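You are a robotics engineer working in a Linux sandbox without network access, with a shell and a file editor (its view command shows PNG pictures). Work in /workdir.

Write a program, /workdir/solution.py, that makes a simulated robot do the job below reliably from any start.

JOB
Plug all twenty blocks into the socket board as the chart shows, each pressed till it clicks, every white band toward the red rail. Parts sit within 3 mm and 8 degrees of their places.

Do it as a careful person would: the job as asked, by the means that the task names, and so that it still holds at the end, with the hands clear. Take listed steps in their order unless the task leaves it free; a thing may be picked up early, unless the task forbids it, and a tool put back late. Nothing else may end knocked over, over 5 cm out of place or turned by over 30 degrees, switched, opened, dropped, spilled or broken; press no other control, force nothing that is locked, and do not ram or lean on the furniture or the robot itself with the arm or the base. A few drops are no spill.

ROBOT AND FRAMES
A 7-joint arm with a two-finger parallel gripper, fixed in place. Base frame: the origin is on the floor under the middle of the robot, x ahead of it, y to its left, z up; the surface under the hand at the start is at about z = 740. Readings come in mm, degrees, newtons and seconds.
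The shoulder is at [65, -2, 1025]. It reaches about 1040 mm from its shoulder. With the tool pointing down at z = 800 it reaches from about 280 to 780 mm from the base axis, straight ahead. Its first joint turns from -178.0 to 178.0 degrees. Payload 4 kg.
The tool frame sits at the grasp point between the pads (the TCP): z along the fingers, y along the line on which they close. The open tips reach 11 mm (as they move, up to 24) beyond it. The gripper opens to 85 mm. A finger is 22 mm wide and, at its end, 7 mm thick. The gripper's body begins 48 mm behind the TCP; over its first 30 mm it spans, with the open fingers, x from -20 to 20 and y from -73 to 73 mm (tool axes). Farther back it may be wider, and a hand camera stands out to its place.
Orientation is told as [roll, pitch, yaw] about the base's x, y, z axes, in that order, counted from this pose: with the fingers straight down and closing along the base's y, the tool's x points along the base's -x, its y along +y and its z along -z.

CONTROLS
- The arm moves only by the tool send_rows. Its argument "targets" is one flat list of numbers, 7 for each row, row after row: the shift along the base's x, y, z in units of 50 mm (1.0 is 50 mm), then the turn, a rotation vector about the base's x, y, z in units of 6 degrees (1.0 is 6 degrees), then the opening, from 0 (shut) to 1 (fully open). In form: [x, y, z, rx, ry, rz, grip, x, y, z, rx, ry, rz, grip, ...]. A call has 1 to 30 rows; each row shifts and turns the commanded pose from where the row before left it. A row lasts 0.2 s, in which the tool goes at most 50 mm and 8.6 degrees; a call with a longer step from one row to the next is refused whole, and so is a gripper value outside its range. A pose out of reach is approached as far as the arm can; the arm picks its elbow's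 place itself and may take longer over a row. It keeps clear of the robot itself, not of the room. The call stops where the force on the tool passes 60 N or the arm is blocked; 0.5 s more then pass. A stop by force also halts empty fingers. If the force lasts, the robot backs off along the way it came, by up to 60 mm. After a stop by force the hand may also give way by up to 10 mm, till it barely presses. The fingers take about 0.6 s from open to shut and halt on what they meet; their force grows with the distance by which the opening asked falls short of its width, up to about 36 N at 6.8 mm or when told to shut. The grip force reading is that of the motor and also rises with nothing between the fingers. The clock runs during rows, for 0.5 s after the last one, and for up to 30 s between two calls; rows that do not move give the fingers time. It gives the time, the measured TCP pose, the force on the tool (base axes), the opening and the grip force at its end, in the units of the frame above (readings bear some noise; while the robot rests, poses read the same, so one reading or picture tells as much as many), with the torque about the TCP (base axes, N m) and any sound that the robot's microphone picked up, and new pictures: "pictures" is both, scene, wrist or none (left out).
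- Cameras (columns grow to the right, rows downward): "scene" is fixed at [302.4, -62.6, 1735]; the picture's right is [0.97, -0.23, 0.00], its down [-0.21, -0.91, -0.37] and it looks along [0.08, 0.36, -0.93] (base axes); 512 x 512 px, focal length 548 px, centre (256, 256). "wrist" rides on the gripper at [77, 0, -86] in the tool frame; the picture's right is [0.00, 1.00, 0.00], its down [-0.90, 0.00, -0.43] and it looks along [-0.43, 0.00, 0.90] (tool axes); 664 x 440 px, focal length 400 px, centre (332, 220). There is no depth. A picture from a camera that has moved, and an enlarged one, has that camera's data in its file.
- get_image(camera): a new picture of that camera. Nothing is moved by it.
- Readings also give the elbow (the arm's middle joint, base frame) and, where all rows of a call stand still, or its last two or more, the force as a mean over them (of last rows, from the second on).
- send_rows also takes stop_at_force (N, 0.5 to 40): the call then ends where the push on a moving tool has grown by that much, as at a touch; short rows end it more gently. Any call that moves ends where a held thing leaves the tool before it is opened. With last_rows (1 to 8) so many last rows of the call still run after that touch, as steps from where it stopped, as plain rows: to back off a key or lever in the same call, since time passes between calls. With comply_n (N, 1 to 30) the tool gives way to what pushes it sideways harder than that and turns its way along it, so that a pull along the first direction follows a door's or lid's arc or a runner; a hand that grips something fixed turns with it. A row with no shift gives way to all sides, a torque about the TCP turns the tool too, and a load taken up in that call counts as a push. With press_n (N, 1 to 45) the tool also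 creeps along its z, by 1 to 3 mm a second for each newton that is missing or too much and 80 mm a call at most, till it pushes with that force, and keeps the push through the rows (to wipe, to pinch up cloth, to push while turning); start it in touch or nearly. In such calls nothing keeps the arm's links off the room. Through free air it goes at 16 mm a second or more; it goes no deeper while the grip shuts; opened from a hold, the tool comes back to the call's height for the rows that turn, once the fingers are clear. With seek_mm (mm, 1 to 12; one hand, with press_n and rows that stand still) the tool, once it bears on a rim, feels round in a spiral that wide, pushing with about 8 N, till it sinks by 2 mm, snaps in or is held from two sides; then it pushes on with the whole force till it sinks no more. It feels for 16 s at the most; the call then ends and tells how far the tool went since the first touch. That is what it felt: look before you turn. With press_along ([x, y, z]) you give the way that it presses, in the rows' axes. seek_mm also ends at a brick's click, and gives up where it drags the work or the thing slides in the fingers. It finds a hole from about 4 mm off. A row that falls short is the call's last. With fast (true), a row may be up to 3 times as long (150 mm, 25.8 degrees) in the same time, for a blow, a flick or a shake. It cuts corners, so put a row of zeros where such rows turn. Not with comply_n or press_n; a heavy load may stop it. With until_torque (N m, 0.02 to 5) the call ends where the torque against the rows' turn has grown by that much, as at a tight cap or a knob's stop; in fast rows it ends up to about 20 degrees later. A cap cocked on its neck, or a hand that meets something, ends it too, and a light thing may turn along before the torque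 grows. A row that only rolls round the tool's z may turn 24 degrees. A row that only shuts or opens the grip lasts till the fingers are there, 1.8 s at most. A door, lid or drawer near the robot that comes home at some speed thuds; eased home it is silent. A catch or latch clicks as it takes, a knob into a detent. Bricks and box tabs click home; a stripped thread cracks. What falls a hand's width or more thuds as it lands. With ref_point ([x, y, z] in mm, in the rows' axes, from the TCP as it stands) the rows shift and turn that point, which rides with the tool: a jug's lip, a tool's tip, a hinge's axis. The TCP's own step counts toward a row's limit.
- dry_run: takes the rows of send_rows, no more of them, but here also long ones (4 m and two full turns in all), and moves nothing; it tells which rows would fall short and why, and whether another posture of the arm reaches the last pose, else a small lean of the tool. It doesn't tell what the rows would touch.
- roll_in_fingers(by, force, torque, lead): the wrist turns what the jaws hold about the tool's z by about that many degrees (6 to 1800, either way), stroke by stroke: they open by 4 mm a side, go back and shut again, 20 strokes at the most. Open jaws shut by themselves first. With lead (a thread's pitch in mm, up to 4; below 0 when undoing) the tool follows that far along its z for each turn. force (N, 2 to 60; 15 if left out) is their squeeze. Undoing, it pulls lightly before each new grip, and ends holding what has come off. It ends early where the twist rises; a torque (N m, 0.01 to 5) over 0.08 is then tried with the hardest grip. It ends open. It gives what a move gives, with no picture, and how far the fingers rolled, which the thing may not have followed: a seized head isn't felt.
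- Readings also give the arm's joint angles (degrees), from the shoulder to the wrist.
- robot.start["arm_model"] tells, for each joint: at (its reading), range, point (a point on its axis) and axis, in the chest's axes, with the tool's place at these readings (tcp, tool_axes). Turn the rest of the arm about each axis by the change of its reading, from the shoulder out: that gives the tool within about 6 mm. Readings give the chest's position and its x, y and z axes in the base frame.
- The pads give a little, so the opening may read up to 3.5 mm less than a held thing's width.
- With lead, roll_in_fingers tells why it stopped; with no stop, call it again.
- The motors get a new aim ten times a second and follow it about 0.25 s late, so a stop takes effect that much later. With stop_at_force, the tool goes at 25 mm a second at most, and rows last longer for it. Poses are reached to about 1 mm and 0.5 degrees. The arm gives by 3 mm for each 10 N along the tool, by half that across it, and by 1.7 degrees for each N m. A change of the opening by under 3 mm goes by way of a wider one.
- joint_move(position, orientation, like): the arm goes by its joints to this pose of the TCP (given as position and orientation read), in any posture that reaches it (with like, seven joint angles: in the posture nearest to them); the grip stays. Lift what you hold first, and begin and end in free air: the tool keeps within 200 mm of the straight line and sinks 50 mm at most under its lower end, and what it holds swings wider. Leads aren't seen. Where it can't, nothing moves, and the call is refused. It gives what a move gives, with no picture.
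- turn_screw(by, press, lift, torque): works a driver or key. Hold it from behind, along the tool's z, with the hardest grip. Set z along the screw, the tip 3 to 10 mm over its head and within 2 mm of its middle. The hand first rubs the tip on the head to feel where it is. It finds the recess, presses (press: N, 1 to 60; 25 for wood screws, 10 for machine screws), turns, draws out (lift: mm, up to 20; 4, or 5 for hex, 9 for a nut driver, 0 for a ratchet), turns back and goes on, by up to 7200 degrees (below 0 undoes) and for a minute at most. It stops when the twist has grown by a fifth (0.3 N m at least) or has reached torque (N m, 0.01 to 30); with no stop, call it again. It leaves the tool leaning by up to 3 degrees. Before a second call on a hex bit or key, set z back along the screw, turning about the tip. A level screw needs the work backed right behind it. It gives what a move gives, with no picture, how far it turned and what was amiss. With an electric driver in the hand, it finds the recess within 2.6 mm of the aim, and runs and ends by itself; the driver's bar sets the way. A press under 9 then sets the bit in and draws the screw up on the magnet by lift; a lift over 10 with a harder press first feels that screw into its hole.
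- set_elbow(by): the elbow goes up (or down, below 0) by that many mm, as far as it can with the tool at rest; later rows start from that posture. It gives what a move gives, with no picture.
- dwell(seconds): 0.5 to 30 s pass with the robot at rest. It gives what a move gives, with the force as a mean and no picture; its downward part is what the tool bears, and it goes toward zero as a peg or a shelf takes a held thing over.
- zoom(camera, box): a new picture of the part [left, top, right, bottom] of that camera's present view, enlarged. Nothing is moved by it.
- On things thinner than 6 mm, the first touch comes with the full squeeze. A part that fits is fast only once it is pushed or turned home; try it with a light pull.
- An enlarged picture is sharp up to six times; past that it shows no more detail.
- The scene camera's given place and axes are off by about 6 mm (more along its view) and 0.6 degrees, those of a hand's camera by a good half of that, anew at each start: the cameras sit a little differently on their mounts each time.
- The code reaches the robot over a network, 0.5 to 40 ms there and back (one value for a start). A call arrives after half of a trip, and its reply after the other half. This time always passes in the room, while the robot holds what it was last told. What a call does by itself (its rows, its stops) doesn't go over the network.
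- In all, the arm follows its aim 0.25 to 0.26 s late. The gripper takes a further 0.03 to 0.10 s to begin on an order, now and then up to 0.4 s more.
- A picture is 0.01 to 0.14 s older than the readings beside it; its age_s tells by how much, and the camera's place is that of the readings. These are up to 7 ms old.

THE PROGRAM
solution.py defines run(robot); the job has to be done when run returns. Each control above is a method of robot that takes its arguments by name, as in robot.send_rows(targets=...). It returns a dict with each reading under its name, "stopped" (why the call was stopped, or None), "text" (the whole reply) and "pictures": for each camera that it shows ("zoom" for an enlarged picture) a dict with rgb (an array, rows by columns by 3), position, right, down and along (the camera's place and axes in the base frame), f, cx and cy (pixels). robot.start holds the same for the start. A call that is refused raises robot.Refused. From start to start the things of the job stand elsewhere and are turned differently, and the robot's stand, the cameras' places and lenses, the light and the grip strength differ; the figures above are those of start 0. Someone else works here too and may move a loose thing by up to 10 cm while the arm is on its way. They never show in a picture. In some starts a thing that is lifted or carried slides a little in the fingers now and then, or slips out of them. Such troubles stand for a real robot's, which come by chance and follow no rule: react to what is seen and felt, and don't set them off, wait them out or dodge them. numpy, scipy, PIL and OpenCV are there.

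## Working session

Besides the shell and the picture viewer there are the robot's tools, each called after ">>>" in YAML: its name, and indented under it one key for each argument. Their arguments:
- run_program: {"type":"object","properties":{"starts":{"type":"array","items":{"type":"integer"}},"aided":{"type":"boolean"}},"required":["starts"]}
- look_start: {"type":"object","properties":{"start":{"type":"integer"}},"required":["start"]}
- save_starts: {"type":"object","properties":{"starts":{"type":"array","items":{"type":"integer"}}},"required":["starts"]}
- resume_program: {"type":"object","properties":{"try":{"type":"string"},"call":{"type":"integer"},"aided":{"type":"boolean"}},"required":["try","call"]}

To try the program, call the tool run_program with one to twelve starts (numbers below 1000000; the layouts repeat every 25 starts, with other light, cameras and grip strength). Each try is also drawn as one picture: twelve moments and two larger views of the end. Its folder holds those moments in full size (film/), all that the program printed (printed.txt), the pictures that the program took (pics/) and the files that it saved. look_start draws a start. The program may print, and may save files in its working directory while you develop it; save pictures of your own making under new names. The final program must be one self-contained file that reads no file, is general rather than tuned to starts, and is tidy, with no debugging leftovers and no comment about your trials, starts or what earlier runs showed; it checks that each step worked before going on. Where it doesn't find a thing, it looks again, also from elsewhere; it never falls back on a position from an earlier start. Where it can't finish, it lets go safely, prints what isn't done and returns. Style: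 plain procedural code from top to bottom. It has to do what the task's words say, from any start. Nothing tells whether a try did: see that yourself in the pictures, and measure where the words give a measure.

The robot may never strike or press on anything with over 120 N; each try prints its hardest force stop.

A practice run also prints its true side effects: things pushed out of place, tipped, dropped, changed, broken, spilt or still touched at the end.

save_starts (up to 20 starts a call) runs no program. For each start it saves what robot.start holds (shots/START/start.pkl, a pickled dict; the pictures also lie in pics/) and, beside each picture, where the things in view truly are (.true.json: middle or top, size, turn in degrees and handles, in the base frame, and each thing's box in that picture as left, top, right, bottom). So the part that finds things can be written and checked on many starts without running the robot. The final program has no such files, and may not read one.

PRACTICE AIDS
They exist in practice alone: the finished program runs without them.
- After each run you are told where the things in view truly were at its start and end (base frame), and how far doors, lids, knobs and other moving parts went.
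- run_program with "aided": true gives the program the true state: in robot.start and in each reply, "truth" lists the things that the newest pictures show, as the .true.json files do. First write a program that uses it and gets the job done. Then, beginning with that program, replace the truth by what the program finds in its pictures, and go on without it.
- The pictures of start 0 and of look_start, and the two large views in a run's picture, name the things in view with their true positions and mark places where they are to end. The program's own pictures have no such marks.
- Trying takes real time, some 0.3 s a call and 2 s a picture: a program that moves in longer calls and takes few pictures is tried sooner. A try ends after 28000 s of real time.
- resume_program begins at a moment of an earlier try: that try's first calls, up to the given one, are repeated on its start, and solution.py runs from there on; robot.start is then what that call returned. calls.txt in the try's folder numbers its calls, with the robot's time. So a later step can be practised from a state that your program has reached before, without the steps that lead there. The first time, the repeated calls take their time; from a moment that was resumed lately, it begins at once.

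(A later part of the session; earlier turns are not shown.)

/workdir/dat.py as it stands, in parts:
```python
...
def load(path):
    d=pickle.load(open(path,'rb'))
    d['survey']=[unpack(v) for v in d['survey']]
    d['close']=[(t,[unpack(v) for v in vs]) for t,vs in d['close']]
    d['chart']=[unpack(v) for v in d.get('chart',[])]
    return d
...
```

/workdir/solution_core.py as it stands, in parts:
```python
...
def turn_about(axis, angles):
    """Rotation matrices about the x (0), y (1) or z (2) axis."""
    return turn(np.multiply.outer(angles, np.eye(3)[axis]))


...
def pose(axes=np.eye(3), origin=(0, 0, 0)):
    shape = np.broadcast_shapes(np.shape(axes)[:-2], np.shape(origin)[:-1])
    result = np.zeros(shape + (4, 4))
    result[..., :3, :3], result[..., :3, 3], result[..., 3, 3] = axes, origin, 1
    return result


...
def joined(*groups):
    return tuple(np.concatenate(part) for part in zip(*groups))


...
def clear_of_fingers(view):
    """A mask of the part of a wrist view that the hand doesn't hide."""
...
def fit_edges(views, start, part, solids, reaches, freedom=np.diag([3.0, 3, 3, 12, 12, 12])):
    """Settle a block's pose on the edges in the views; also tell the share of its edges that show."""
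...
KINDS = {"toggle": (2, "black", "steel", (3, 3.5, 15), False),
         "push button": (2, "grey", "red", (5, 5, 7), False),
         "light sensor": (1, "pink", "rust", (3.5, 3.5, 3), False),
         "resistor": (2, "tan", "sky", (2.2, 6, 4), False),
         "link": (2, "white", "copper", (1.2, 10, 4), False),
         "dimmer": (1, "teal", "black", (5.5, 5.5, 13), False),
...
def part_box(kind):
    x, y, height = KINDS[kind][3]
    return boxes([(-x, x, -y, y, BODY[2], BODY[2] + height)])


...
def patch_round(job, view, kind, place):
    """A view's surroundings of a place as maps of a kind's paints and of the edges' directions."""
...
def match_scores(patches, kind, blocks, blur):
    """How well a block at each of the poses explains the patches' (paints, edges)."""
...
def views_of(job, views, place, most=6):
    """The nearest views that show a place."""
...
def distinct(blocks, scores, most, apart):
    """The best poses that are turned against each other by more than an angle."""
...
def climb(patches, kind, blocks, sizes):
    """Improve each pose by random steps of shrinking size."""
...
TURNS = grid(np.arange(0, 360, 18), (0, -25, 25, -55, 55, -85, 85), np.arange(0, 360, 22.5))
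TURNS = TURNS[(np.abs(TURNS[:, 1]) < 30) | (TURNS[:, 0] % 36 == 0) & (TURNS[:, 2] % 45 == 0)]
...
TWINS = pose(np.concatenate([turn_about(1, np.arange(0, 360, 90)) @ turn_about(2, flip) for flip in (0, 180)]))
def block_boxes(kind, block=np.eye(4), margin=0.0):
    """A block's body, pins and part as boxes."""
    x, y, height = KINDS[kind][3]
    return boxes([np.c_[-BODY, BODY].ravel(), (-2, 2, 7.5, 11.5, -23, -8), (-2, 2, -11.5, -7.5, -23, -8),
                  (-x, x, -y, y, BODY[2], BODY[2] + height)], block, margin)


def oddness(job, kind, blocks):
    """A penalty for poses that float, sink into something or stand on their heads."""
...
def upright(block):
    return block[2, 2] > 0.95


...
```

View /workdir/runs/021_start194/film.png

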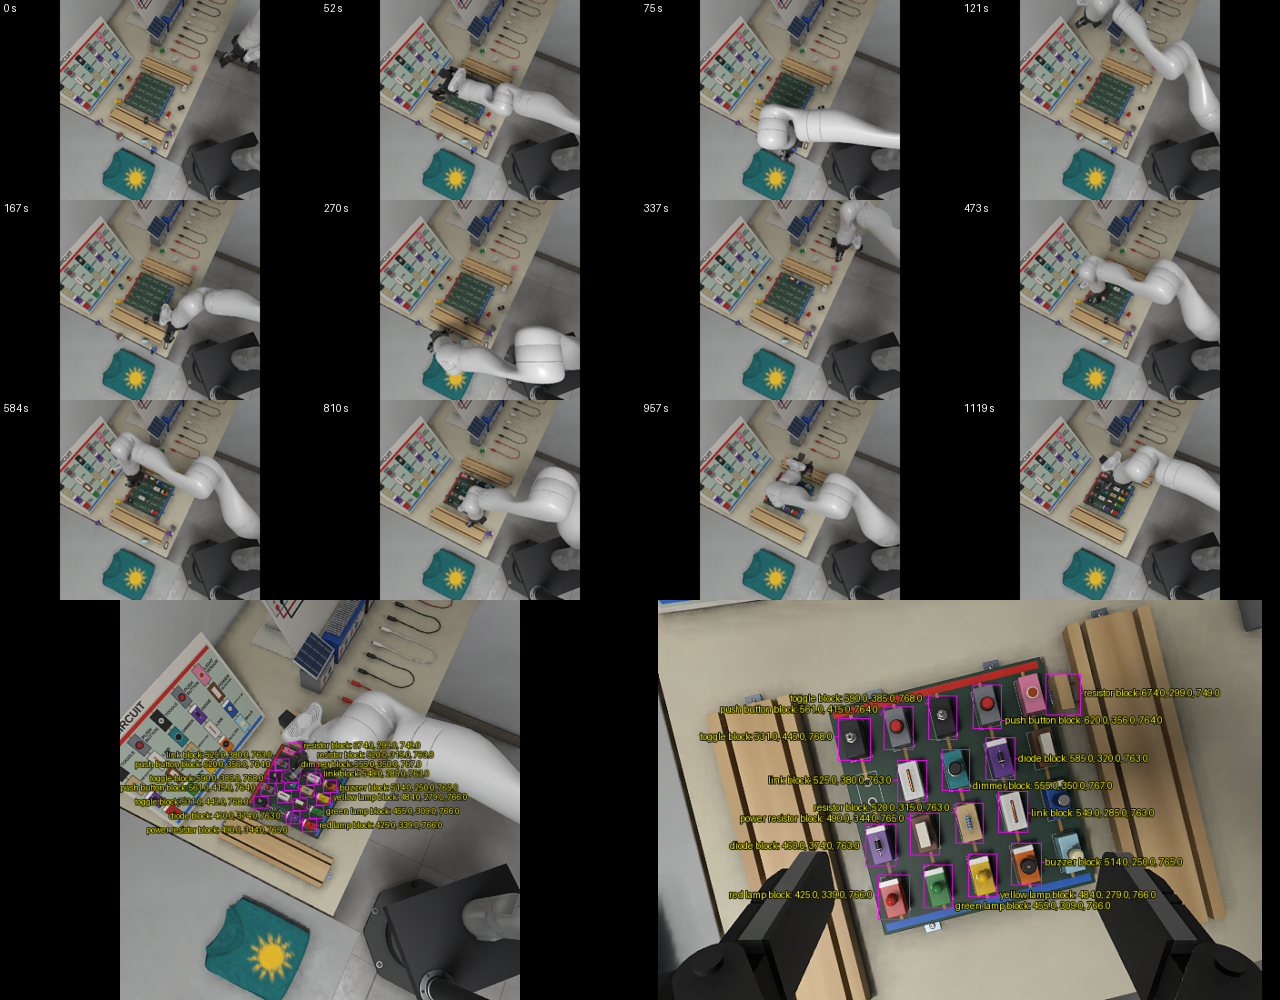

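```bash
cd /workdir && cat src/p6*.py
```

```text
# ---------------------------------------------------------------- choosing a grip

STEEPEST = 66.0


@functools.cache
def square_grips():
    """Grips on two opposite faces of a block: the tool's pose in the block's frame, the width, the hold's cost."""
    tools, widths, costs = [], [], []
    for axis, asides in ((0, (0, -5, 5, -10, 10, -15, 15)), (1, (0, -3, 3, -6, 6)), (2, (-24, 24, -21, 21, -18, 18))):
        width, closing = 2 * BODY[axis], np.eye(3)[axis]
        face = grid(*[[0] if other == axis else np.arange(0.5 - half, half) for other, half in enumerate(BODY)])
        for side, angle in grid((1, -1), np.arange(0, 360, 7.5)):
            along = turn_about(axis, angle) @ np.eye(3)[2 if axis < 2 else 0]
            axes = np.array([np.cross(side * closing, along), side * closing, along]).T
            spots = face @ axes
            for aside, depth in grid(asides, (12, 9, 7, 5, 3.5, 2, 0.5, -1, -2.5)):
                touched = spots[(np.abs(spots[:, 0] - aside) < 11) & (spots[:, 2] < depth)]
                if len(touched) >= 45:
                    tools.append(pose(axes, axes @ (aside, 0, depth - tip_reach(width))))
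                    widths.append(width)
                    costs.append(220 / len(touched) + (length(touched.mean(0)) / 9) ** 2 + (0, 0.5, 3)[axis])
    return np.array(tools), np.array(widths), np.array(costs)


@functools.cache
def clear_grips(kind):
    """Which of the square grips keep off a kind's pins and part."""
    grips, widths, _ = square_grips()
    frames, halves = block_boxes(kind)
    clear = np.zeros(len(grips), bool)
    for width in np.unique(widths):
        rows = widths == width
        clear[rows] = clearance(grips[rows], hand_boxes(width), (frames[1:], halves[1:]), 1.0) > 0.8
    return clear


def grip_options(block, askew):
    """Ways to take a block, as columns of a table.  Fingers that come in askew turn the block as they shut."""
    grips, widths, costs = (column[clear_grips(block["kind"])] for column in square_grips())
    tools, spans = block["pose"] @ grips, widths
    if askew:
        random = np.random.default_rng(0)
        rows = random.choice(np.nonzero((costs < 3) & (slant(tools) < 95))[0], 40000)
        grips, widths, costs = grips[rows], widths[rows], costs[rows]
        angles = np.sqrt(random.random(len(rows))) * np.where(widths < 20, 48, 15)
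        twists = unit(np.cross(grips[:, :3, 1], random.normal(size=(len(rows), 3)))) * angles[:, None]
        tools = pose(turn(twists)) @ grips
        spans = 4 * np.ceil(np.abs(tools[:, :3, 1]) @ BODY / 2)
        tools, costs = block["pose"] @ tools, costs + 3 + angles / np.where(widths < 20, 7, 3)
    closing = tools[:, :3, 1]
    ways = unit(UP - closing * closing[:, 2:])
    if askew:
        ways[::2] = -tools[::2, :3, 2]
    table = {"grip": grips, "width": widths, "tool": tools, "span": spans, "way": ways,
             "cost": costs + 0.6 * (slant(tools) / 45) ** 2}
    return rows_of(table, (slant(tools) < STEEPEST) & (np.abs(closing[:, 2]) < 0.75))


def rows_of(table, rows):
    return {name: column[rows] for name, column in table.items()}


def slant(tools):
    return np.degrees(np.arccos(np.clip(-tools[..., 2, 2], -1, 1)))


def squeeze_cost(gaps, least):
    """A cost that grows as a clearance shrinks, and is infinite below the least one."""
    return np.where(gaps < least, np.inf, 3 / np.maximum(gaps - least + 0.8, 0.1) ** 1.3)


def reach_cost(job, tools, ways):
    room = np.minimum(joint_room(job, tools), joint_room(job, shifted(tools, 60 * ways)))
    return np.where(room < 2, np.inf, 0.15 * np.maximum(14 - room, 0))


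def repeat_cost(job, tools):
    """A cost for tool poses like those at which something has failed."""
    costs = np.zeros(len(tools))
    for tried in job["tried"]:
        rows = length(tools[:, :3, 3] - tried[:3, 3]) < 25
        if rows.any():
            costs[rows] += 4 * np.exp(-(length(turn_between(tried, tools[rows])) / 20) ** 2)
    return costs


def clutter_cost(job, tools, opening):
    """A cost that grows with how far the hand may dip into the other things on the table."""
    if not len(tools):
        return 0.0
    frames, halves = hand_boxes(opening)
    points = placed(tools, placed(frames, grid(*[(-1, 0, 1)] * 3) * halves[:, None]).reshape(-1, 3))
    cells = (points[..., 1::-1] - (CLUTTER_SPANS[1][0], CLUTTER_SPANS[0][0])) / CLUTTER_STEP
    heights = sample(maximum_filter(job["clutter"], 3), cells)
    return 3.5 * np.log1p(np.maximum(heights - points[..., 2], 0).sum(1) / 15)


def near(solids, places, radius):
    close = point_gaps(np.reshape(places, (-1, 3)), solids).min(0) < radius
    return solids[0][close], solids[1][close]


def other_blocks(job, but, margin=0.0):
    return joined(boxes([]), *[block_boxes(block["kind"], block["pose"], margin)
                               for block in job["loose"] + job["plugged"] if block is not but])


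def obstacles(job, places, but):
    """All that stands on the table round some places, but for one block."""
    return joined(near(joined(job["supports"], other_blocks(job, but)), places, 190), *job["tall"].values())


def path_gaps(tools, ways, body, solids):
    """The least clearance of a body that leaves each tool pose along a way."""
    gaps = clearance(tools, body, solids)
    for far in (10, 25, 42, 60):
        free = np.nonzero(gaps > 0)[0]
        gaps[free] = np.minimum(gaps[free], clearance(shifted(tools[free], far * ways[free]), body, solids))
    return gaps


def pick_costs(job, block, options):
    """The cost of taking a block in ways of one width and span, and the opening to come with."""
    tools, ways, width, span = options["tool"], options["way"], options["width"][0], options["span"][0]
    solids = obstacles(job, block["pose"][:3, 3], block)
    costs, openings = np.full(len(tools), np.inf), np.zeros(len(tools))
    floor = clearance(tools, hand_boxes(span, width), TABLE)
    rows = np.nonzero(floor > 1.2)[0]
    for gap, extra in ((2.5, 2.0), (4.0, 0.7), (6.5, 0.0)):
        hand = hand_boxes(span + 2 * gap, width)
        gaps = path_gaps(tools[rows], ways[rows], hand, solids)
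        cost = extra + squeeze_cost(gaps, 0.5) + 0.5 * squeeze_cost(floor[rows], 1.2)
        better = cost < costs[rows]
        costs[rows[better]], openings[rows[better]] = cost[better], span + 2 * gap
        rows = rows[gaps > 0.5]
    rows = np.isfinite(costs)
    costs[rows] += repeat_cost(job, tools[rows]) + clutter_cost(job, tools[rows], span + 13)
    return options["cost"] + costs, openings


def put_costs(job, block, tools, width):
    """The cost of setting a block down with the tool at each pose, and the opening to let go with."""
    costs, openings = np.full(len(tools), np.inf), np.zeros(len(tools))
    solids = joined(obstacles(job, tools[:, :3, 3], block), TABLE)
    base = (reach_cost(job, tools, UP) + repeat_cost(job, tools) + clutter_cost(job, tools, width)
            + (slant(tools) / 45) ** 2)
    rows = np.nonzero(np.isfinite(base) & (slant(tools) < STEEPEST))[0]
    for gap, extra in ((2.0, 0.5), (3.5, 0.0)):
        gaps = path_gaps(tools[rows], np.tile(UP, (len(rows), 1)), hand_boxes(width + 2 * gap, width), solids)
        cost = base[rows] + extra + squeeze_cost(gaps, 0.5)
        better = cost < costs[rows]
        costs[rows[better]], openings[rows[better]] = cost[better], width + 2 * gap
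        rows = rows[gaps > 0.5]
    return costs, openings


def cell_pose(cell, flip=0):
    return pose(turn_about(2, flip), CELLS[cell] + BODY[2] * UP)


def upright(block):
    return block[2, 2] > 0.95


def free_cells(job, block):
    """The cells that a block may go into, as (cost, cell, pose)."""
    kind, taken = block["kind"], [other["cell"] for other in job["plugged"]]
    others = other_blocks(job, block)
    return [(3 * job["refused"].count(cell), cell, cell_pose(cell, flip))
            for cell in range(len(CELLS)) if job["wanted"][cell] == kind and cell not in taken
            for flip in ((0,) if KINDS[kind][4] else (0, 180))
            if clearance(cell_pose(cell, flip), block_boxes(kind), others)[0] > 3]


def rack_places(job, block, stands):
    """Free places on the racks, as (cost, None, pose), for a block in some stands across a rack.

    A place costs more each time that kind of block was parked, most of all if on the same rack and facing the same way.
    """
    goals = np.reshape([rack @ shifted(stand, (0, along, 0))
                        for rack in job["racks"] for along in (0, -60, 60, -120, 120) for stand in stands], (-1, 4, 4))
    gaps = clearance(goals, block_boxes(block["kind"]), joined(*job["tall"].values(), other_blocks(job, block)), 40.0)
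    costs = 4.5 + (40 - gaps) / 12
    for kind, before in job["parked"]:
        if kind == block["kind"]:
            costs += 2 + 4 * (goals[:, 0, 3] * before[0, 3] > 0) * (goals[:, :3, 2] @ before[:3, 2] > 0.7)
    return [(cost, None, goal) for cost, goal, gap in zip(costs, goals, gaps) if gap > 12]


def righting_costs(job, block, lying, standing):
    """For each place where a block lies on its side, the cost of going on from there to one where it stands."""
    leans = grid((-60, -45, -30, 30, 45, 60), (0, 180))
    axes = turn_about(1, leans[:, 0]) @ turn_about(2, leans[:, 1]) @ TOOL_DOWN
    grips = pose(axes, -3.5 * np.sign(axes[:, :, 2].round(3)) - axes[:, :, 2] * tip_reach(2 * BODY[1]))
    tools = np.array([goal @ grips for _, _, goal in lying + standing])
    costs = put_costs(job, block, tools.reshape(-1, 4, 4), 2 * BODY[1])[0].reshape(-1, len(grips))
    onward = np.min(costs[len(lying):] + np.reshape([place[0] for place in standing], (-1, 1)), 0, initial=np.inf)
    return np.minimum((costs[:len(lying)] + onward).min(1), 20)


def destinations(job, block):
    """Where a block may go next, as (cost, cell or None, pose): its cell, else a rack, upright or on its side."""
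    places = free_cells(job, block) + rack_places(job, block, [
        pose(turn_about(2, flip), (slot, 0, RACK_TOP + BODY[2])) for slot in RACK_SLOTS for flip in (0, 180)])
    lying = rack_places(job, block, [pose(turn_about(2, yaw) @ turn_about(1, roll), (0, 0, RACK_TOP + BODY[0]))
                                     for yaw in (0, 180) for roll in (90, -90)])
    onward = righting_costs(job, block, lying, places) if lying else []
    places += [(cost + 5, None, raised(goal, 5)) for cost, cell, goal in places if cell is None]
    places += [(cost + 4.5 + more, None, goal) for (cost, _, goal), more in zip(lying, onward)]
    return sorted(places, key=lambda place: place[0])


def best_put(job, block, places, grips, width, costs, limit=np.inf):
    """Of grips with costs so far, the one and the place that cost least in all, if below a limit."""
    best = None
    for extra, cell, goal in places:
        slants = slant(goal @ grips)
        least = costs + extra + (slants / 45) ** 2 + 0.3
        rows = np.nonzero((slants < STEEPEST) & (least < limit))[0]
        rows = rows[np.argsort(least[rows])[:200]]
        if len(rows):
            totals, openings = put_costs(job, block, goal @ grips[rows], width)
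            totals += costs[rows] + extra
            if totals.min() < limit:
                limit, row = totals.min(), rows[totals.argmin()]
                best = {"cost": limit, "row": row, "width": width, "cell": cell, "goal": goal,
                        "release": openings[totals.argmin()]}
    return best


def plan_move(job, block):
    """The cheapest way to take a block and set it down at one of its destinations."""
    lifted = raised(block["pose"], np.array([5.0, 12.0, 22.0]))
    buried = clearance(lifted, block_boxes(block["kind"]), other_blocks(job, block, -1.0)).min() < 0
    places, best = destinations(job, block), {"cost": np.inf, "pick": np.inf}
    for askew in (False, True):
        if askew and best["pick"] < 8:
            break
        table = grip_options(block, askew)
        table["cost"] += 5 * buried + reach_cost(job, table["tool"], table["way"])
        slants = slant(table["grip"])
        least = table["cost"] + np.where(slants < STEEPEST, (slants / 45) ** 2, 11) + 0.5
        for batch in np.split(np.argsort(least), [300, 2500]):
            sizes = np.c_[table["width"][batch], table["span"][batch]]
            for size in np.unique(sizes, axis=0):
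                options = rows_of(table, batch[(sizes == size).all(1) & (least[batch] < best["cost"])])
                if len(options["cost"]):
                    picks, openings = pick_costs(job, block, options)
                    put = best_put(job, block, places, options["grip"], size[0], picks, best["cost"])
                    if put:
                        best = rows_of(dict(options, pick=picks, opening=openings), put["row"]) | put
    return best


def next_block(job):
    """The block to move next, with its plan: toppled ones first, while the board leaves room for a leaning hand."""
    stale = [block for block in job["loose"] if "plan" in block]
    while job["loose"]:
        for block in job["loose"]:
            if "plan" not in block:
                block["plan"] = plan_move(job, block)
        block = min(job["loose"], key=lambda block: block["plan"]["pick"] + 0.3 * block["plan"]["cost"]
                    + 7 * upright(block["pose"]))
        possible = np.isfinite(block["plan"]["cost"])
        redo = [other for other in stale if other is block or not possible][:1]
        if not redo:
            return block if possible else None
        del redo[0]["plan"]
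        stale = [other for other in stale if other is not redo[0]]
    return None


def forget(job, block):
    """Take a block off the list of loose ones; its neighbours may now be easier to take."""
    job["loose"] = [other for other in job["loose"] if other is not block]
    for other in job["loose"]:
        if "plan" in other and other["plan"]["pick"] > 3 and length(other["pose"][:3, 3] - block["pose"][:3, 3]) < 120:
            del other["plan"]
```

```bash
cd /workdir && cat src/p3*.py src/p4*.py
```

```text
# ---------------------------------------------------------------- a block's shape and its edges

BODY = np.array([9.0, 17.0, 8.0])
PIN_LENGTH = 15.0
PIN_TIPS = np.array([(0, 9.5, -23.0), (0, -9.5, -23.0)])
BAND_START = 12.0
BEVEL = 0.18


def body_edges():
    """Points on the body's edges, the edges' directions, and the corner signs of the faces beside them."""
    points, directions, signs = [], [], []
    for axis, count in enumerate((4, 8, 4)):
        for first, second, part in grid((-1, 1), (-1, 1), (np.arange(count) + 0.5) / count * 2 - 1):
            points.append(np.insert([first, second], axis, 0.9 * part) * (BODY - BEVEL))
            directions.append(np.eye(3)[axis])
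            signs.append(np.insert([first, second], axis, 0))
    return np.array(points), np.array(directions), np.array(signs)


EDGE_POINTS, EDGE_DIRECTIONS, EDGE_SIGNS = body_edges()


def hidden(points, eye, solids):
    """Which points (n, 3) lie behind one of the boxes, seen from an eye (or from one for each)."""
    to_box = inverse(solids[0])
    start = placed(to_box, points)
    way = placed(to_box, eye.reshape(-1, 3)) - start
    way = np.where(np.abs(way) < 1e-6, 1e-6, way)
    low, high = (-solids[1][:, None] - start) / way, (solids[1][:, None] - start) / way
    enter, leave = np.minimum(low, high).max(2), np.maximum(low, high).min(2)
    return ((np.maximum(enter, 1.0 / length(way)) < leave) & (enter < 1)).any(0)


def edge_matches(view, block, covers, reach):
    """Where a view shows a block's edges: points of the block, edge normals, pixels and strengths."""
    eye = view["camera"][:3, 3]
    local_eye = placed(inverse(block), eye[None])[0]
    facing = np.where(EDGE_SIGNS == 0, -1, (EDGE_SIGNS * local_eye - BODY) / length(local_eye))
    points = placed(block, EDGE_POINTS)
    pixels = project(view, points)
    along = project(view, placed(block, EDGE_POINTS + EDGE_DIRECTIONS)) - pixels
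    scale = view["f"] / length(local_eye)
    keep = ((facing.max(1) > 0.05) & (length(along) > 0.3 * scale) & (sample(view["clear"], pixels) > 250)
            & ~hidden(points, eye, covers))
    if not keep.any():
        return np.zeros((0, 3)), np.zeros((0, 2)), np.zeros((0, 2)), np.zeros(0)
    pixels, along = pixels[keep], along[keep]
    normals = unit(along)[:, ::-1] * (1, -1)
    step = max(0.5, 0.15 * scale)
    offsets = np.arange(-int(reach * scale / step) - 3, int(reach * scale / step) + 4) * step
    places = (pixels[:, None, None] + offsets[:, None, None] * normals[:, None, None]
              + np.linspace(-1.5, 1.5, 5)[:, None] * along[:, None, None])
    profile = sample(view["rgb"], places).mean(2)
    profile /= profile.mean(1, keepdims=True) + 20
    rise = profile[:, 3:] + profile[:, 2:-1] - profile[:, 1:-2] - profile[:, :-3]
    slope = length(rise) + length(rise - rise.mean(2, keepdims=True))
    offsets = (offsets[1:-2] + offsets[2:-1]) / 2
    before, middle, after = slope[:, :-2], slope[:, 1:-1], slope[:, 2:]
    strength = middle ** 2 / (middle ** 2 + 0.12 ** 2) * (middle >= before) * (middle > after)
    best = (strength * np.exp(-(offsets[1:-1] / (reach * scale)) ** 2)).argmax(1)
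    rows = np.arange(len(best))
    peak = (before - after)[rows, best] / (2 * (before - 2 * middle + after)[rows, best] - 1e-9)
    found = pixels + (offsets[1:-1][best] + np.clip(peak, -1, 1) * step)[:, None] * normals
    return EDGE_POINTS[keep], normals, found, strength[rows, best]


def nudged(block, changes):
    """A block's pose after shifts and turns (..., 6) along its own axes."""
    return block @ pose(turn(changes[..., 3:]), changes[..., :3])


def leeway(block, frame, spreads):
    """The likely shifts and turns of a block, given along the axes of a frame, as rows in its own axes."""
    return np.reshape(spreads, (6, 1)) * np.kron(np.eye(2), frame[:3, :3].T @ block[:3, :3])


def fit_edges(views, start, part, solids, reaches, freedom=np.diag([3.0, 3, 3, 12, 12, 12])):
    """Settle a block's pose on the edges in the views; also tell the share of its edges that show."""
    block, total, share = start, np.zeros(6), 0.0
    for reach in reaches:
        covers = joined(solids, (block @ part[0], part[1]))
        probes = nudged(start, (total + 0.05 * np.eye(7, 6, -1)) @ freedom)
        slopes, misses, weights = [], [], []
        for view in views:
            points, normals, found, strength = edge_matches(view, block, covers, reach)
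            scale = view["f"] / length(block[:3, 3] - view["camera"][:3, 3])
            off = np.sum((project(view, placed(probes, points)) - found) * normals, -1) / scale
            slopes.append((off[1:] - off[0]).T / 0.05)
            misses.append(off[0])
            weights.append(strength)
        slopes, misses, weights = np.concatenate(slopes), np.concatenate(misses), np.concatenate(weights)
        if len(misses) < 8:
            return block, 0.0
        change = np.zeros(6)
        for spread in (reach, reach / 2, reach / 3, reach / 3):
            trusted = slopes.T * weights / (1 + ((misses + slopes @ change) / spread) ** 2) ** 2
            change = -np.linalg.solve(trusted @ slopes + 0.4 * np.eye(6), trusted @ misses + 0.4 * total)
        total = total + change
        block = nudged(start, total @ freedom)
        share = np.mean(weights * np.exp(-((misses + slopes @ change) / 0.55) ** 2))
    return block, share


# ---------------------------------------------------------------- colours

PAINTS = {"black": (43, 45, 48), "grey": (112, 120, 129), "white": (200, 206, 206), "pink": (194, 118, 152),
          "tan": (186, 166, 120), "teal": (30, 126, 135), "purple": (99, 62, 150), "brown": (105, 70, 50),
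          "blue": (38, 79, 161), "red": (182, 44, 40), "green": (47, 131, 62), "yellow": (212, 180, 30),
          "orange": (201, 105, 34), "pale blue": (147, 188, 204), "sky": (90, 140, 185), "cream": (208, 205, 166),
          "rust": (147, 66, 39), "copper": (160, 100, 60), "steel": (160, 163, 163), "navy": (35, 45, 75)}
# For each kind: how many, the body's paint, the paint and size (half x, half y, height) of its part, and if banded.
KINDS = {"toggle": (2, "black", "steel", (3, 3.5, 15), False),
         "push button": (2, "grey", "red", (5, 5, 7), False),
         "light sensor": (1, "pink", "rust", (3.5, 3.5, 3), False),
         "resistor": (2, "tan", "sky", (2.2, 6, 4), False),
         "link": (2, "white", "copper", (1.2, 10, 4), False),
         "dimmer": (1, "teal", "black", (5.5, 5.5, 13), False),
         "diode": (2, "purple", "black", (2.5, 4.5, 5), True),
         "power resistor": (2, "brown", "white", (4.5, 11, 9), False),
         "capacitor": (1, "blue", "navy", (5, 5, 17), True),
         "red lamp": (1, "red", "red", (4.5, 4.5, 11), True),
         "green lamp": (1, "green", "green", (4.5, 4.5, 11), True),
         "yellow lamp": (1, "yellow", "yellow", (4.5, 4.5, 11), True),
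         "buzzer": (1, "orange", "black", (6.5, 6.5, 9), True),
         "bulb": (1, "pale blue", "cream", (5, 5, 17), False)}
COLOUR_BINS = (24, 52, 52)
SHARP_OUTLINE = 1.15


def colour_bins(rgb):
    """The bin of each white-balanced colour, by lightness and two hue axes that are finest near grey."""
    red, green, blue = np.moveaxis(np.log(np.maximum(rgb, 0) + 12, dtype=np.float32), -1, 0)
    places = [((red + green + blue) / 3 - 2.9) / 0.12, np.arcsinh((red - green) / 0.12) / 0.13 + 26,
              np.arcsinh(((red + green) / 2 - blue) / 0.12) / 0.13 + 26]
    return np.ravel_multi_index([place.astype(int) for place in places], COLOUR_BINS, mode="clip")


def colour_shares(bins):
    counts = np.bincount(bins.ravel(), minlength=np.prod(COLOUR_BINS)).astype(np.float32)
    return gaussian_filter(counts.reshape(COLOUR_BINS), 0.9, mode="nearest").ravel() / max(bins.size, 1)


def paint_shares(paint, gain):
    """The colours that a paint takes in light and shade, with gloss and with light off the table."""
    random, count = np.random.default_rng(0), 60000
    side = random.random((count, 1)) < 0.4
    shade = np.where(side, 0.58, 0.9) * np.exp(random.normal(0, 0.2, (count, 1)))
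    tint = np.array([1.03, 1.0, 0.88]) ** (random.random((count, 1)) * np.where(side, 1.1, 0.15))
    gloss = np.exp(random.normal(-5.2, 1.6, (count, 1))) * shade ** 2
    light = ((np.array(PAINTS[paint]) / 255 * shade) ** 2.2 + gloss) ** (1 / 2.2) * tint * 255
    light = light * np.exp(random.normal(0, 0.01, (count, 3))) + random.normal(0, 1.0, (count, 3))
    return colour_shares(colour_bins(np.minimum(light, 255 * gain)))


def redrawn(job, view, axes, target, step, size):
    """A view as a camera at its place but with other axes would show it, at so many mm a pixel at the target."""
    eye = view["camera"][:3, 3]
    local = (target - eye) @ axes
    focal = local[2] / step
    result = {"camera": pose(axes, eye), "f": focal, "centre": (size - 1) / 2 - local[:2] / step}
    pixels = project(view, eye + 1000 * rays(result, grid(np.arange(size), np.arange(size))[:, ::-1]))
    pixels = pixels.reshape(size, size, 2)
    result["rgb"] = sample(view["rgb"], pixels) * job["gain"].astype(np.float32)
    result["clear"] = sample(view["clear"], pixels) > 250
    result["ground"] = np.zeros((size, size), np.uint8)
    for number, solids in enumerate(job["fixed"].values(), 1):
        for frame, half in zip(*solids):
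            corners = np.clip(project(result, placed(frame, grid(*[(-1, 1)] * 3) * half)), -9000, 9000)
            cv2.fillConvexPoly(result["ground"], cv2.convexHull(np.round(corners).astype(np.int32)), number)
    return result


def seen_from_above(job, view):
    eye, along = view["camera"][:3, 3], view["camera"][:3, 2]
    middle = eye + along * (eye[2] - 20) / max(-along[2], 0.5)
    return redrawn(job, view, np.diag([1.0, -1.0, -1.0]), np.r_[middle[:2], 20], 1.5, 380)


def colours_at(views, points):
    """The colours that the views show at the points, all in one list."""
    pixels = [project(view, points) for view in views]
    return np.concatenate([sample(view["rgb"], at)[sample(view["clear"], at) > 250] for view, at in zip(views, pixels)])


def balance_colours(job, views):
    """Find the gains that give the table before and behind the board its known colour."""
    places = grid(np.arange(-120, 121, 5), np.r_[np.arange(-220, -125, 5), np.arange(125, 175, 5)], [0])
    job["gain"] = TABLE_COLOUR / np.median(colours_at(views, places), 0)
    job["paints"] = {paint: paint_shares(paint, job["gain"]) for paint in PAINTS}


def learn_grounds(job, views):
    """Learn what colours the table and each fixed thing have in this light."""
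    tops = [seen_from_above(job, view) for view in views]
    bins = np.concatenate([colour_bins(top["rgb"][top["clear"]]) for top in tops])
    grounds = np.concatenate([top["ground"][top["clear"]] for top in tops])
    job["grounds"] = np.array([colour_shares(bins[grounds == number]) for number in range(len(job["fixed"]) + 1)])
    job["grounds"] = 0.97 * job["grounds"] + 0.03 * job["grounds"][0] + 0.1 / job["grounds"].shape[1]


def paint_maps(job, view, paints):
    """For each paint, how much more a pixel of a redrawn view looks like it than like the ground: -1 to 1."""
    bins = colour_bins(view["rgb"])
    ground = job["grounds"][view["ground"], bins]
    return [np.clip(np.log(job["paints"][paint][bins] / ground + 1e-3) / 2, -1, 1) * view["clear"] for paint in paints]


# ---------------------------------------------------------------- finding blocks

def part_box(kind):
    x, y, height = KINDS[kind][3]
    return boxes([(-x, x, -y, y, BODY[2], BODY[2] + height)])


def face_points(solid, pitch):
    """Points all over a box, each with its outward normal times its area."""
    middle, half = solid[0][0, :3, 3], solid[1][0]
    counts = np.maximum(np.round(2 * half / pitch), 1)
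    points, normals = [], []
    for axis, side in grid((0, 1, 2), (-1, 1)):
        spots = grid(*[[side] if other == axis else (np.arange(count) + 0.5) / count * 2 - 1
                       for other, count in enumerate(counts)])
        points.append(middle + spots * half)
        normals.append(np.tile(np.eye(3)[axis] * side * 4 * half.prod() / half[axis] / len(spots), (len(spots), 1)))
    return np.concatenate(points), np.concatenate(normals)


@functools.cache
def block_model(kind):
    """Points on a block's faces and edges, and how much of each shows from each of 11 x 11 x 11 directions."""
    body, part = (np.eye(4)[None], BODY[None]), part_box(kind)
    (skin, normals), (extra, extra_normals) = face_points(body, 4.3), face_points(part, 4.3)
    layers = np.r_[(skin[:, 1] > BAND_START) * KINDS[kind][4], np.full(len(extra), 2)]
    skin, normals = np.vstack([skin, extra]), np.vstack([normals, 2 * extra_normals])
    pins = grid([0], PIN_TIPS[:, 1], (-11, -14, -17, -20))
    edges, axes = np.vstack([EDGE_POINTS, pins]), np.r_[EDGE_DIRECTIONS.argmax(1), np.full(len(pins), 2)]
    ways = unit(grid(*[np.linspace(-1, 1, 11)] * 3))
    facing = np.where(EDGE_SIGNS == 0, -1, EDGE_SIGNS * ways[:, None])
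    shown = np.clip(facing.max(2) / 0.25, 0, 1) * np.where(np.sort(facing, 2)[..., 1] > 0.1, 0.5, 1)
    shown = np.hstack([shown, np.full((len(ways), len(pins)), 1.5)])
    weights = np.hstack([np.maximum(ways @ normals.T, 0) / 800, shown * np.sqrt(1 - ways[:, axes] ** 2) / 32])
    points = np.vstack([skin, edges])
    cores = joined((body[0], body[1] - 0.5), part)
    behind = hidden(np.tile(points, (len(ways), 1)), np.repeat(ways * 300, len(points), 0), cores)
    weights[behind.reshape(weights.shape)] = 0
    return {"points": np.c_[points, np.ones(len(points))].T.astype(np.float32), "layers": layers, "axes": axes,
            "weights": weights.astype(np.float32)}


def patch_round(job, view, kind, place):
    """A view's surroundings of a place as maps of a kind's paints and of the edges' directions."""
    along = unit(place - view["camera"][:3, 3])
    right = unit(np.cross(view["camera"][:3, 1], along))
    patch = redrawn(job, view, np.array([right, np.cross(along, right), along]).T, place, 1.0, 104)
    body, band, part = np.float32(paint_maps(job, patch, (KINDS[kind][1], "white", KINDS[kind][2])))
    patch["paints"] = np.vstack([body, band, cv2.dilate(np.maximum(part, -0.5), np.ones((3, 3), np.uint8))])
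    image = cv2.GaussianBlur(np.log(patch["rgb"] + 20), (0, 0), 0.6)
    image = 2 * image - image.mean(2, keepdims=True)
    across, down = cv2.Sobel(image, -1, 1, 0) / 8, cv2.Sobel(image, -1, 0, 1) / 8
    doubled = np.dstack([(across ** 2 - down ** 2).sum(2), (2 * across * down).sum(2)])
    whole = cv2.erode(patch["clear"].astype(np.uint8), np.ones((5, 5), np.uint8))[..., None]
    patch["edges"] = doubled / (length(doubled)[..., None] + 0.07 ** 2) * whole
    return patch


def match_scores(patches, kind, blocks, blur):
    """How well a block at each of the poses explains the patches' (paints, edges)."""
    model = block_model(kind)
    count = len(model["layers"])
    scores = np.zeros((2, len(blocks)))
    for patch in patches:
        local = (inverse(patch["camera"]) @ blocks)[:, :3].astype(np.float32)
        way = -unit(np.einsum("nij,ni->nj", local[:, :, :3], local[:, :, 3]))
        weights = model["weights"][np.round(way * 5 + 5).astype(int) @ (121, 11, 1)]
        x, y, z = np.moveaxis((local.reshape(-1, 4) @ model["points"]).reshape(len(blocks), 3, -1), 1, 0)
        scale, middle = np.float32(patch["f"]) / z, np.float32(patch["centre"][0])
        columns, rows = x * scale + middle, np.clip(y * scale + middle, 0, 103)
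        paints = cv2.remap(cv2.GaussianBlur(patch["paints"], (0, 0), 0.7 * blur), columns[:, :count],
                           rows[:, :count] + np.float32(104 * model["layers"]), cv2.INTER_LINEAR)
        edges = cv2.remap(cv2.GaussianBlur(patch["edges"], (0, 0), blur) * np.float32(np.hypot(1, 0.8 * blur)),
                          columns[:, count:], rows[:, count:], cv2.INTER_LINEAR)
        angle = 2 * np.arctan2(local[:, 1, :3], local[:, 0, :3])
        edges = edges[..., 0] * np.cos(angle)[:, model["axes"]] + edges[..., 1] * np.sin(angle)[:, model["axes"]]
        scores += np.einsum("nk,nk->n", weights[:, :count], paints), -np.einsum("nk,nk->n", weights[:, count:], edges)
    return scores / len(patches)


def likely_places(job, views, kinds, corner, far_corner):
    """For each kind, the places (score, x, y, z) within a box where several views show a blob of its paints."""
    spans = [np.arange(low, high + 1, 5.0) for low, high in zip(corner, far_corner)]
    places = grid(*spans)
    votes, counts = np.zeros((len(kinds), len(places)), np.float32), np.zeros(len(places))
    for view in views:
        inside = np.nonzero(sample(view["clear"], project(view, places)) > 250)[0]
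        top = seen_from_above(job, view)
        pixels = project(top, places[inside])
        inside, pixels = inside[(np.abs(pixels - 190) < 185).all(1)], pixels[(np.abs(pixels - 190) < 185).all(1)]
        if not len(inside):
            continue
        counts[inside] += 1
        for row, kind in enumerate(kinds):
            body, part = (np.maximum(image, 0).astype(np.float32) for image in paint_maps(job, top, KINDS[kind][1:3]))
            blob = 1.2 * cv2.blur(cv2.blur(body, (15, 15)), (11, 11)) - 1.7 * cv2.blur(body, (45, 45))
            spot = cv2.blur(part, (7, 7)) - 2 * cv2.blur(part, (25, 25))
            spot = cv2.blur(cv2.dilate(np.clip(spot, 0, 0.15), np.ones((17, 17), np.uint8)), (13, 13))
            weight = 1 if KINDS[kind][2] in ("black", "steel", "white") else 1.5
            votes[row, inside] += sample(blob + weight * spot, pixels)
    free = point_gaps(places, joined(*job["tall"].values())).min(1) > 5
    votes = (votes / (counts + 1) * (counts >= 2) * free).reshape(len(kinds), *map(len, spans))
    peaks = (votes == maximum_filter(votes, (1, 7, 7, 9))) & (votes > 0.04)
    found = [np.c_[vote[peak], places[peak.ravel()]] for vote, peak in zip(votes, peaks)]
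    return {kind: rows[np.argsort(-rows[:, 0])] for kind, rows in zip(kinds, found)}


def views_of(job, views, place, most=6):
    """The nearest views that show a place."""
    tall = joined(*job["tall"].values())
    around = place + grid((-10, 10), (-10, 10), [0])
    showing = [view for view in views if (sample(view["clear"], project(view, around)) > 250).sum() >= 3
               and not hidden(place[None], view["camera"][:3, 3], tall)[0]]
    return sorted(showing, key=lambda view: length(place - view["camera"][:3, 3]))[:most]


def distinct(blocks, scores, most, apart):
    """The best poses that are turned against each other by more than an angle."""
    chosen, scores = [], scores.copy()
    while len(chosen) < most and scores.max() > -np.inf:
        chosen.append(blocks[scores.argmax()])
        traces = np.einsum("nij,ij->n", blocks[:, :3, :3], chosen[-1][:3, :3])
        scores[traces > 1 + 2 * np.cos(np.radians(apart))] = -np.inf
    return np.array(chosen)


def climb(patches, kind, blocks, sizes):
    """Improve each pose by random steps of shrinking size."""
    random = np.random.default_rng(0)
    for size in sizes:
        steps = random.normal(0, size, (len(blocks), 40, 6)) * (1, 1, 1, 3, 5, 3)
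        steps[:, 0] = 0
        tries = blocks[:, None] @ pose(turn(steps[..., 3:].reshape(-1, 3)).reshape(-1, 40, 3, 3), steps[..., :3])
        scores = match_scores(patches, kind, tries.reshape(-1, 4, 4), max(size, 1.0)).sum(0).reshape(-1, 40)
        best = np.take_along_axis(steps, np.argsort(-scores, 1)[:, :5, None], 1)
        blocks = nudged(blocks, np.average(best, 1, (8, 5, 3, 2, 1)))
    return blocks, scores.max(1)


TURNS = grid(np.arange(0, 360, 18), (0, -25, 25, -55, 55, -85, 85), np.arange(0, 360, 22.5))
TURNS = TURNS[(np.abs(TURNS[:, 1]) < 30) | (TURNS[:, 0] % 36 == 0) & (TURNS[:, 2] % 45 == 0)]
TURNS = turn_about(2, TURNS[:, 0]) @ turn_about(0, TURNS[:, 1]) @ turn_about(1, TURNS[:, 2])
TWINS = pose(np.concatenate([turn_about(1, np.arange(0, 360, 90)) @ turn_about(2, flip) for flip in (0, 180)]))


def block_boxes(kind, block=np.eye(4), margin=0.0):
    """A block's body, pins and part as boxes."""
    x, y, height = KINDS[kind][3]
    return boxes([np.c_[-BODY, BODY].ravel(), (-2, 2, 7.5, 11.5, -23, -8), (-2, 2, -11.5, -7.5, -23, -8),
                  (-x, x, -y, y, BODY[2], BODY[2] + height)], block, margin)


def oddness(job, kind, blocks):
    """A penalty for poses that float, sink into something or stand on their heads."""
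    x, y, height = KINDS[kind][3]
    points = placed(blocks, np.vstack([EDGE_POINTS, grid([0], PIN_TIPS[:, 1], (-14, -18, -23)),
                                       grid((-0.7 * x, 0.7 * x), (-y, y), [BODY[2] + height])]))
    gaps = np.minimum(point_gaps(points, job["supports"]).min(2), points[..., 2]).min(1)
    return np.minimum(0.06 * np.maximum(np.abs(gaps) - 1.5, 0), 0.4) + 0.15 * (blocks[:, 2, 2] < -0.7)


def levelled(block):
    """A pose that all but rests on a face or on its pins, made to rest just so."""
    axis = np.abs(block[2, :3]).argmax()
    if abs(block[2, axis]) < np.cos(np.radians(3.5)):
        return block
    axes = turn(np.degrees(np.cross(block[:3, axis] * np.sign(block[2, axis]), UP))) @ block[:3, :3]
    heights = np.add.outer((0, RACK_TOP, BOARD_TOP), (BODY[axis], BODY[axis] + PIN_LENGTH * (axis == 2))).ravel()
    rise = heights[np.abs(heights - block[2, 3]).argmin()] - block[2, 3]
    return raised(pose(axes, block[:3, 3]), rise if abs(rise) < 1.3 else 0.0)


def likeliest_kind(job, views, block):
    """The kind whose paints fit a block at a pose best."""
    return max(KINDS, key=lambda kind: match_scores([patch_round(job, view, kind, block[:3, 3]) for view in views],
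                                                    kind, block[None], 1.0)[0, 0])


def fit_block(job, views, kind, place, solids):
    """The block of a kind, near a place, that explains the views best, with its scores; None if none shows.

    Where its paint is like the ground's, its outline has to be sharp.
    """
    views = views_of(job, views, place)
    if len(views) < 2:
        return None
    patches = [patch_round(job, view, kind, place) for view in views]
    blocks = pose(TURNS, place)
    blocks = distinct(blocks, match_scores(patches, kind, blocks, 4.0).sum(0), 10, 35)
    blocks = distinct(*climb(patches, kind, blocks, (4.0, 3.2, 2.5)), 4, 15)
    blocks, scores = climb(patches, kind, blocks, (2.2, 1.8, 1.4))
    twins = blocks[scores.argmax()] @ TWINS[1:8 if KINDS[kind][4] else 4]
    blocks, scores = climb(patches, kind, np.concatenate([blocks, twins]), (1.5, 1.2, 0.9))
    blocks = distinct(blocks, scores - oddness(job, kind, blocks), 3, 12)
    fits = [fit_edges(views, block, part_box(kind), solids, (2.5, 1.5, 1.0)) for block in blocks]
    blocks, shares = map(np.array, zip(*fits))
    paints, edges = match_scores(patches, kind, blocks, 1.0)
    scores = paints + edges + shares - oddness(job, kind, blocks)
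    best = scores.argmax()
    fit = {"kind": kind, "pose": levelled(blocks[best]), "paint": paints[best], "share": shares[best],
           "score": scores[best]}
    if shares[best] > 0.42 and paints[best] > -0.05 and scores[best] > 1.1:
        return fit
    if scores[best] - paints[best] > SHARP_OUTLINE and likeliest_kind(job, views, blocks[best]) == kind:
        return fit
    return None


def overlapping(block, others):
    return any(clearance(block["pose"], boxes(np.c_[3 - BODY, BODY - 3].ravel()),
                         (other["pose"][None], BODY[None]))[0] < 0 for other in others)


def find_blocks(job, views, missing, known, corner, far_corner):
    """Blocks of the missing kinds (a list that may repeat them) that the views show within a box."""
    places = likely_places(job, views, sorted(set(missing)), corner, far_corner)
    taken = joined(boxes([]), *[block_boxes(block["kind"], block["pose"]) for block in known])
    places = {kind: rows[(point_gaps(rows[:, 1:], taken) > 3).all(1)] if known and len(rows) else rows
              for kind, rows in places.items()}
    fits, chosen = [], []
    for rank in range(12):
        for kind, rows in places.items():
            sure = [block for block in chosen if block["score"] > 1.6 and block["paint"] > 0.25]
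            if rank >= len(rows) or sum(block["kind"] == kind for block in sure) >= missing.count(kind):
                continue
            if any(length(block["pose"][:3, 3] - rows[rank, 1:]) < 13 for block in sure):
                continue
            solids = joined(job["supports"], *[block_boxes(block["kind"], block["pose"]) for block in sure + known])
            fit = fit_block(job, views, kind, rows[rank, 1:], solids)
            if fit:
                fits.append(fit)
            chosen = []
            for fit in sorted(fits, key=lambda fit: -fit["score"]):
                if (sum(block["kind"] == fit["kind"] for block in chosen) < missing.count(fit["kind"])
                        and not overlapping(fit, chosen + known)):
                    chosen.append(fit)
    return chosen
```

```bash
cd /workdir && cat dat.py g5.py; grep -n "resistor" runs/021_start219/log.txt | grep -v power | cut -c1-170 | head -20; ls runs | grep -E "start(19|44|69|94|119|144|169)$"
```

```text
import pickle,glob,cv2,numpy as np
def unpack(v):
    v=dict(v); v['rgb']=cv2.imdecode(v.pop('png'),1); return v
def load(path):
    d=pickle.load(open(path,'rb'))
    d['survey']=[unpack(v) for v in d['survey']]
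    d['close']=[(t,[unpack(v) for v in vs]) for t,vs in d['close']]
    d['chart']=[unpack(v) for v in d.get('chart',[])]
    return d
def sheet(ims,cols,out,scale=1.0):
    ims=[cv2.resize(i,None,fx=scale,fy=scale,interpolation=cv2.INTER_CUBIC if scale>1 else cv2.INTER_AREA) for i in ims]
    h=max(i.shape[0] for i in ims); w=max(i.shape[1] for i in ims)
    rows=(len(ims)+cols-1)//cols
    M=np.zeros((rows*h,cols*w,3),np.uint8)
    for k,i in enumerate(ims): M[(k//cols)*h:(k//cols)*h+i.shape[0],(k%cols)*w:(k%cols)*w+i.shape[1]]=i
    cv2.imwrite(out,M[...,::-1])
from solution_core import *
from dat import *
import time,sys
def state(r,n=1):
    job=pickle.load(open(f'runs/{r}/job.pkl','rb')); job.update(pickle.load(open(f'runs/{r}/state{n:02d}.pkl','rb')))
    for b in job['loose']: b.pop('plan',0)
    job['parked']=[]; job['tried']=[]
    V=load(f'runs/{r}/find01.pkl')['survey']
    for v in V: v['clear']=clear_of_fingers(v)
    learn_clutter(job,V); return job
if __name__=='__main__':
  for r in sys.argv[1:]:
    job=state(r); t0=time.time(); o=[]
    for n in range(45):
        b=next_block(job)
        if b is None: break
        p=b['plan']; tilt=np.degrees(np.arccos(b['pose'][2,2])); forget(job,b)
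        tw=length(turn_between(p['tool'],b['pose']@p['grip'])); cc=clutter_cost(job,p['tool'][None],p['span']+13)[0]
        if p['cost']<3.5 and cc==0: o.append(f"{p['cost']:.1f}")
        else: o.append(f"[{b['kind'][:6]} {b['pose'][0,3]:.0f},{b['pose'][1,3]:.0f} t{tilt:.0f} c{p['pick']:.1f}/{p['cost']:.1f}{' CL%.1f'%cc if cc else ''} w{p['width']:.0f}{' TW%.0f'%tw if tw>1 else ''} {slant(p['tool']):.0f}>{slant(p['goal']@p['grip']):.0f} {'cell' if p['cell'] is not None else 'slot' if p['goal'][2,2]>.5 else 'side'}]")
        if p['cell'] is None: job['loose'].append(dict(kind=b['kind'],pose=p['goal'])); job['parked'].append((b['kind'],p['goal']))
        else: job['plugged'].append(dict(kind=b['kind'],pose=p['goal'],cell=p['cell']))
    print(r,n,'moves',round(time.time()-t0),'s left',[(b['kind'],b['pose'][:3,3].round().tolist()) for b in job['loose']],' '.join(x for x in o if x[0]=='['),flush=True)
8:      resistor [115.5  72.8  10.8] t68 y-0 S2.31 s0.74 p0.83
19:      resistor [277.5 129.1  23. ] t0 y100 S1.68 s0.56 p0.61
29:      resistor [115.5  72.7  11.1] t68 y-180 S2.25 s0.82 p0.75
54:MOVE 2 resistor [115.5  72.7  11.1] t68 y-180 c2.8/15.0 w34/47 tw0 14>8 cell None call 139 t 321.2 real 425 cpu 69
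56:    refit resistor 1 [58] [ 0.1 -0.1  0.  -0.   0.5 -0. ] s0.86 p0.78 e0.73
70:MOVE 3 resistor [-178.8   99.2   26. ] t90 y0 c4.7/6.6 w34/47 tw0 38>52 cell 1 call 156 t 363.5 real 459 cpu 73
72:    refit resistor 1 [61] [ 0.9 -0.2 -0.   0.  -0.   1. ] s0.73 p-0.42 e0.61
346:MOVE 18 resistor [277.5 129.1  23. ] t0 y100 c1.9/2.9 w18/31 tw0 30>30 cell 1 call 430 t 876.0 real 891 cpu 117
348:    refit resistor 1 [107] [ 0.3 -0.2  0.  -0.   0.  -0.6] s0.78 p0.67 e0.59
474:    refit resistor 4 [129, 130, 128, 131] [ 0.1 -0.1  0.4  0.6 -0.7  0.1] s0.75 p0.46 e0.90
488:    refit resistor 4 [128, 131, 129, 130] [ 0.2 -0.3  0.5  0.4  0.2 -0. ] s0.72 p0.41 e0.89
014_start119
020_start169
```

```bash
cd /workdir && cat src/p[0-9]*.py > solution_core.py && cat > s1.py <<'EOF'
from solution_core import *
import solution_core as S
from dat import *
import time,sys
def cases(runs):
    out=[]
    for r in runs:
        try: job=pickle.load(open(f'{r}/job.pkl','rb'))
        except Exception: continue
        for f in sorted(glob.glob(f'{r}/find*.pkl')):
            d=pickle.load(open(f,'rb'))
            if len(d['survey'])>16: continue
            for k,P in d['found']:
                if not upright(P): out.append((r,f,k,P))
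    return out
def variant(job,views,kind,place,solids,mode):
    views = views_of(job, views, place)
    patches = [patch_round(job, view, kind, place) for view in views]
    blocks = pose(TURNS, place)
    n1,n2={'old':(10,4),'roll':(10,4),'wide':(24,8),'both':(20,6)}[mode]
    blocks = distinct(blocks, match_scores(patches, kind, blocks, 4.0).sum(0), n1, 35)
    blocks = distinct(*climb(patches, kind, blocks, (4.0, 3.2, 2.5)), n2, 15)
    blocks, scores = climb(patches, kind, blocks, (2.2, 1.8, 1.4))
    if mode in('old','wide'):
        twins = blocks[scores.argmax()] @ TWINS[1:8 if KINDS[kind][4] else 4]
    else:
        R=pose(np.concatenate([turn_about(1, np.arange(0, 360, 30)) @ turn_about(2, flip) for flip in (0, 180)]))
        twins = blocks[scores.argmax()] @ R[1:24 if KINDS[kind][4] else 12]
    blocks, scores = climb(patches, kind, np.concatenate([blocks, twins]), (1.5, 1.2, 0.9))
    blocks = distinct(blocks, scores - oddness(job, kind, blocks), 3, 12)
    fits = [fit_edges(views, block, part_box(kind), solids, (2.5, 1.5, 1.0)) for block in blocks]
    blocks, shares = map(np.array, zip(*fits))
    paints, edges = match_scores(patches, kind, blocks, 1.0)
    scores = paints + edges + shares - oddness(job, kind, blocks)
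    return scores.max(),blocks[scores.argmax()]
if __name__=='__main__':
    C=cases(sorted(glob.glob('runs/021_*')+glob.glob('runs/020_*')))[int(sys.argv[1])::2]
    rng=np.random.default_rng(1); modes=['old','roll','wide','both']; res=[]; T=dict.fromkeys(modes,0)
    for r,f,k,P in C:
        job=pickle.load(open(f'{r}/job.pkl','rb')); d=load(f); V=d['survey']
        for v in V: v['clear']=clear_of_fingers(v)
        solids=joined(job['supports'],*[block_boxes(*b) for b in d['known']])
        rows=[]
        for t in range(3):
            place=P[:3,3]+rng.normal(0,3.5,3)
            row=[]
            for m in modes:
                t0=time.process_time(); row.append(variant(job,V,k,place,solids,m)); T[m]+=time.process_time()-t0
            rows.append(row)
        s=np.array([[x[0] for x in row] for row in rows]); B=rows[s.argmax()//4][s.argmax()%4][1]
        bad=np.array([[np.degrees(np.arccos(np.clip(x[1][:3,2]@B[:3,2],-1,1)))>12 or abs(x[1][:3,1]@B[:3,1])<.97 or (KINDS[k][4] and x[1][:3,1]@B[:3,1]<0) for x in row] for row in rows])
        res.append(bad.sum(0))
        if bad.any(): print(f[5:],k,P[:3,3].round(),round(s.max(),2),bad.sum(0),s.min(0).round(2),flush=True)
    print(len(C)*3,dict(zip(modes,np.sum(res,0))),{m:round(t/len(C)/3,2) for m,t in T.items()})
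EOF
(timeout 560 python s1.py 0 > o1.txt 2>&1 & timeout 560 python s1.py 1 > o2.txt 2>&1; wait); cat o1.txt o2.txt
```

```text
020_start155/find05.pkl diode [-120.  -68.   11.] 2.08 [1 0 0 0] [1.2  2.06 2.05 2.05]
020_start168/find02.pkl bulb [-294. -129.    9.] 2.94 [0 1 0 0] [2.86 2.15 2.93 2.94]
165 {'old': np.int64(1), 'roll': np.int64(1), 'wide': np.int64(0), 'both': np.int64(0)} {'old': 0.68, 'roll': 0.66, 'wide': 0.78, 'both': 0.81}
020_start162/find03.pkl resistor [117.  46.  10.] 2.27 [3 0 0 0] [1.62 2.25 2.18 2.26]
162 {'old': np.int64(3), 'roll': np.int64(0), 'wide': np.int64(0), 'both': np.int64(0)} {'old': 0.67, 'roll': 0.66, 'wide': 0.79, 'both': 0.81}
```

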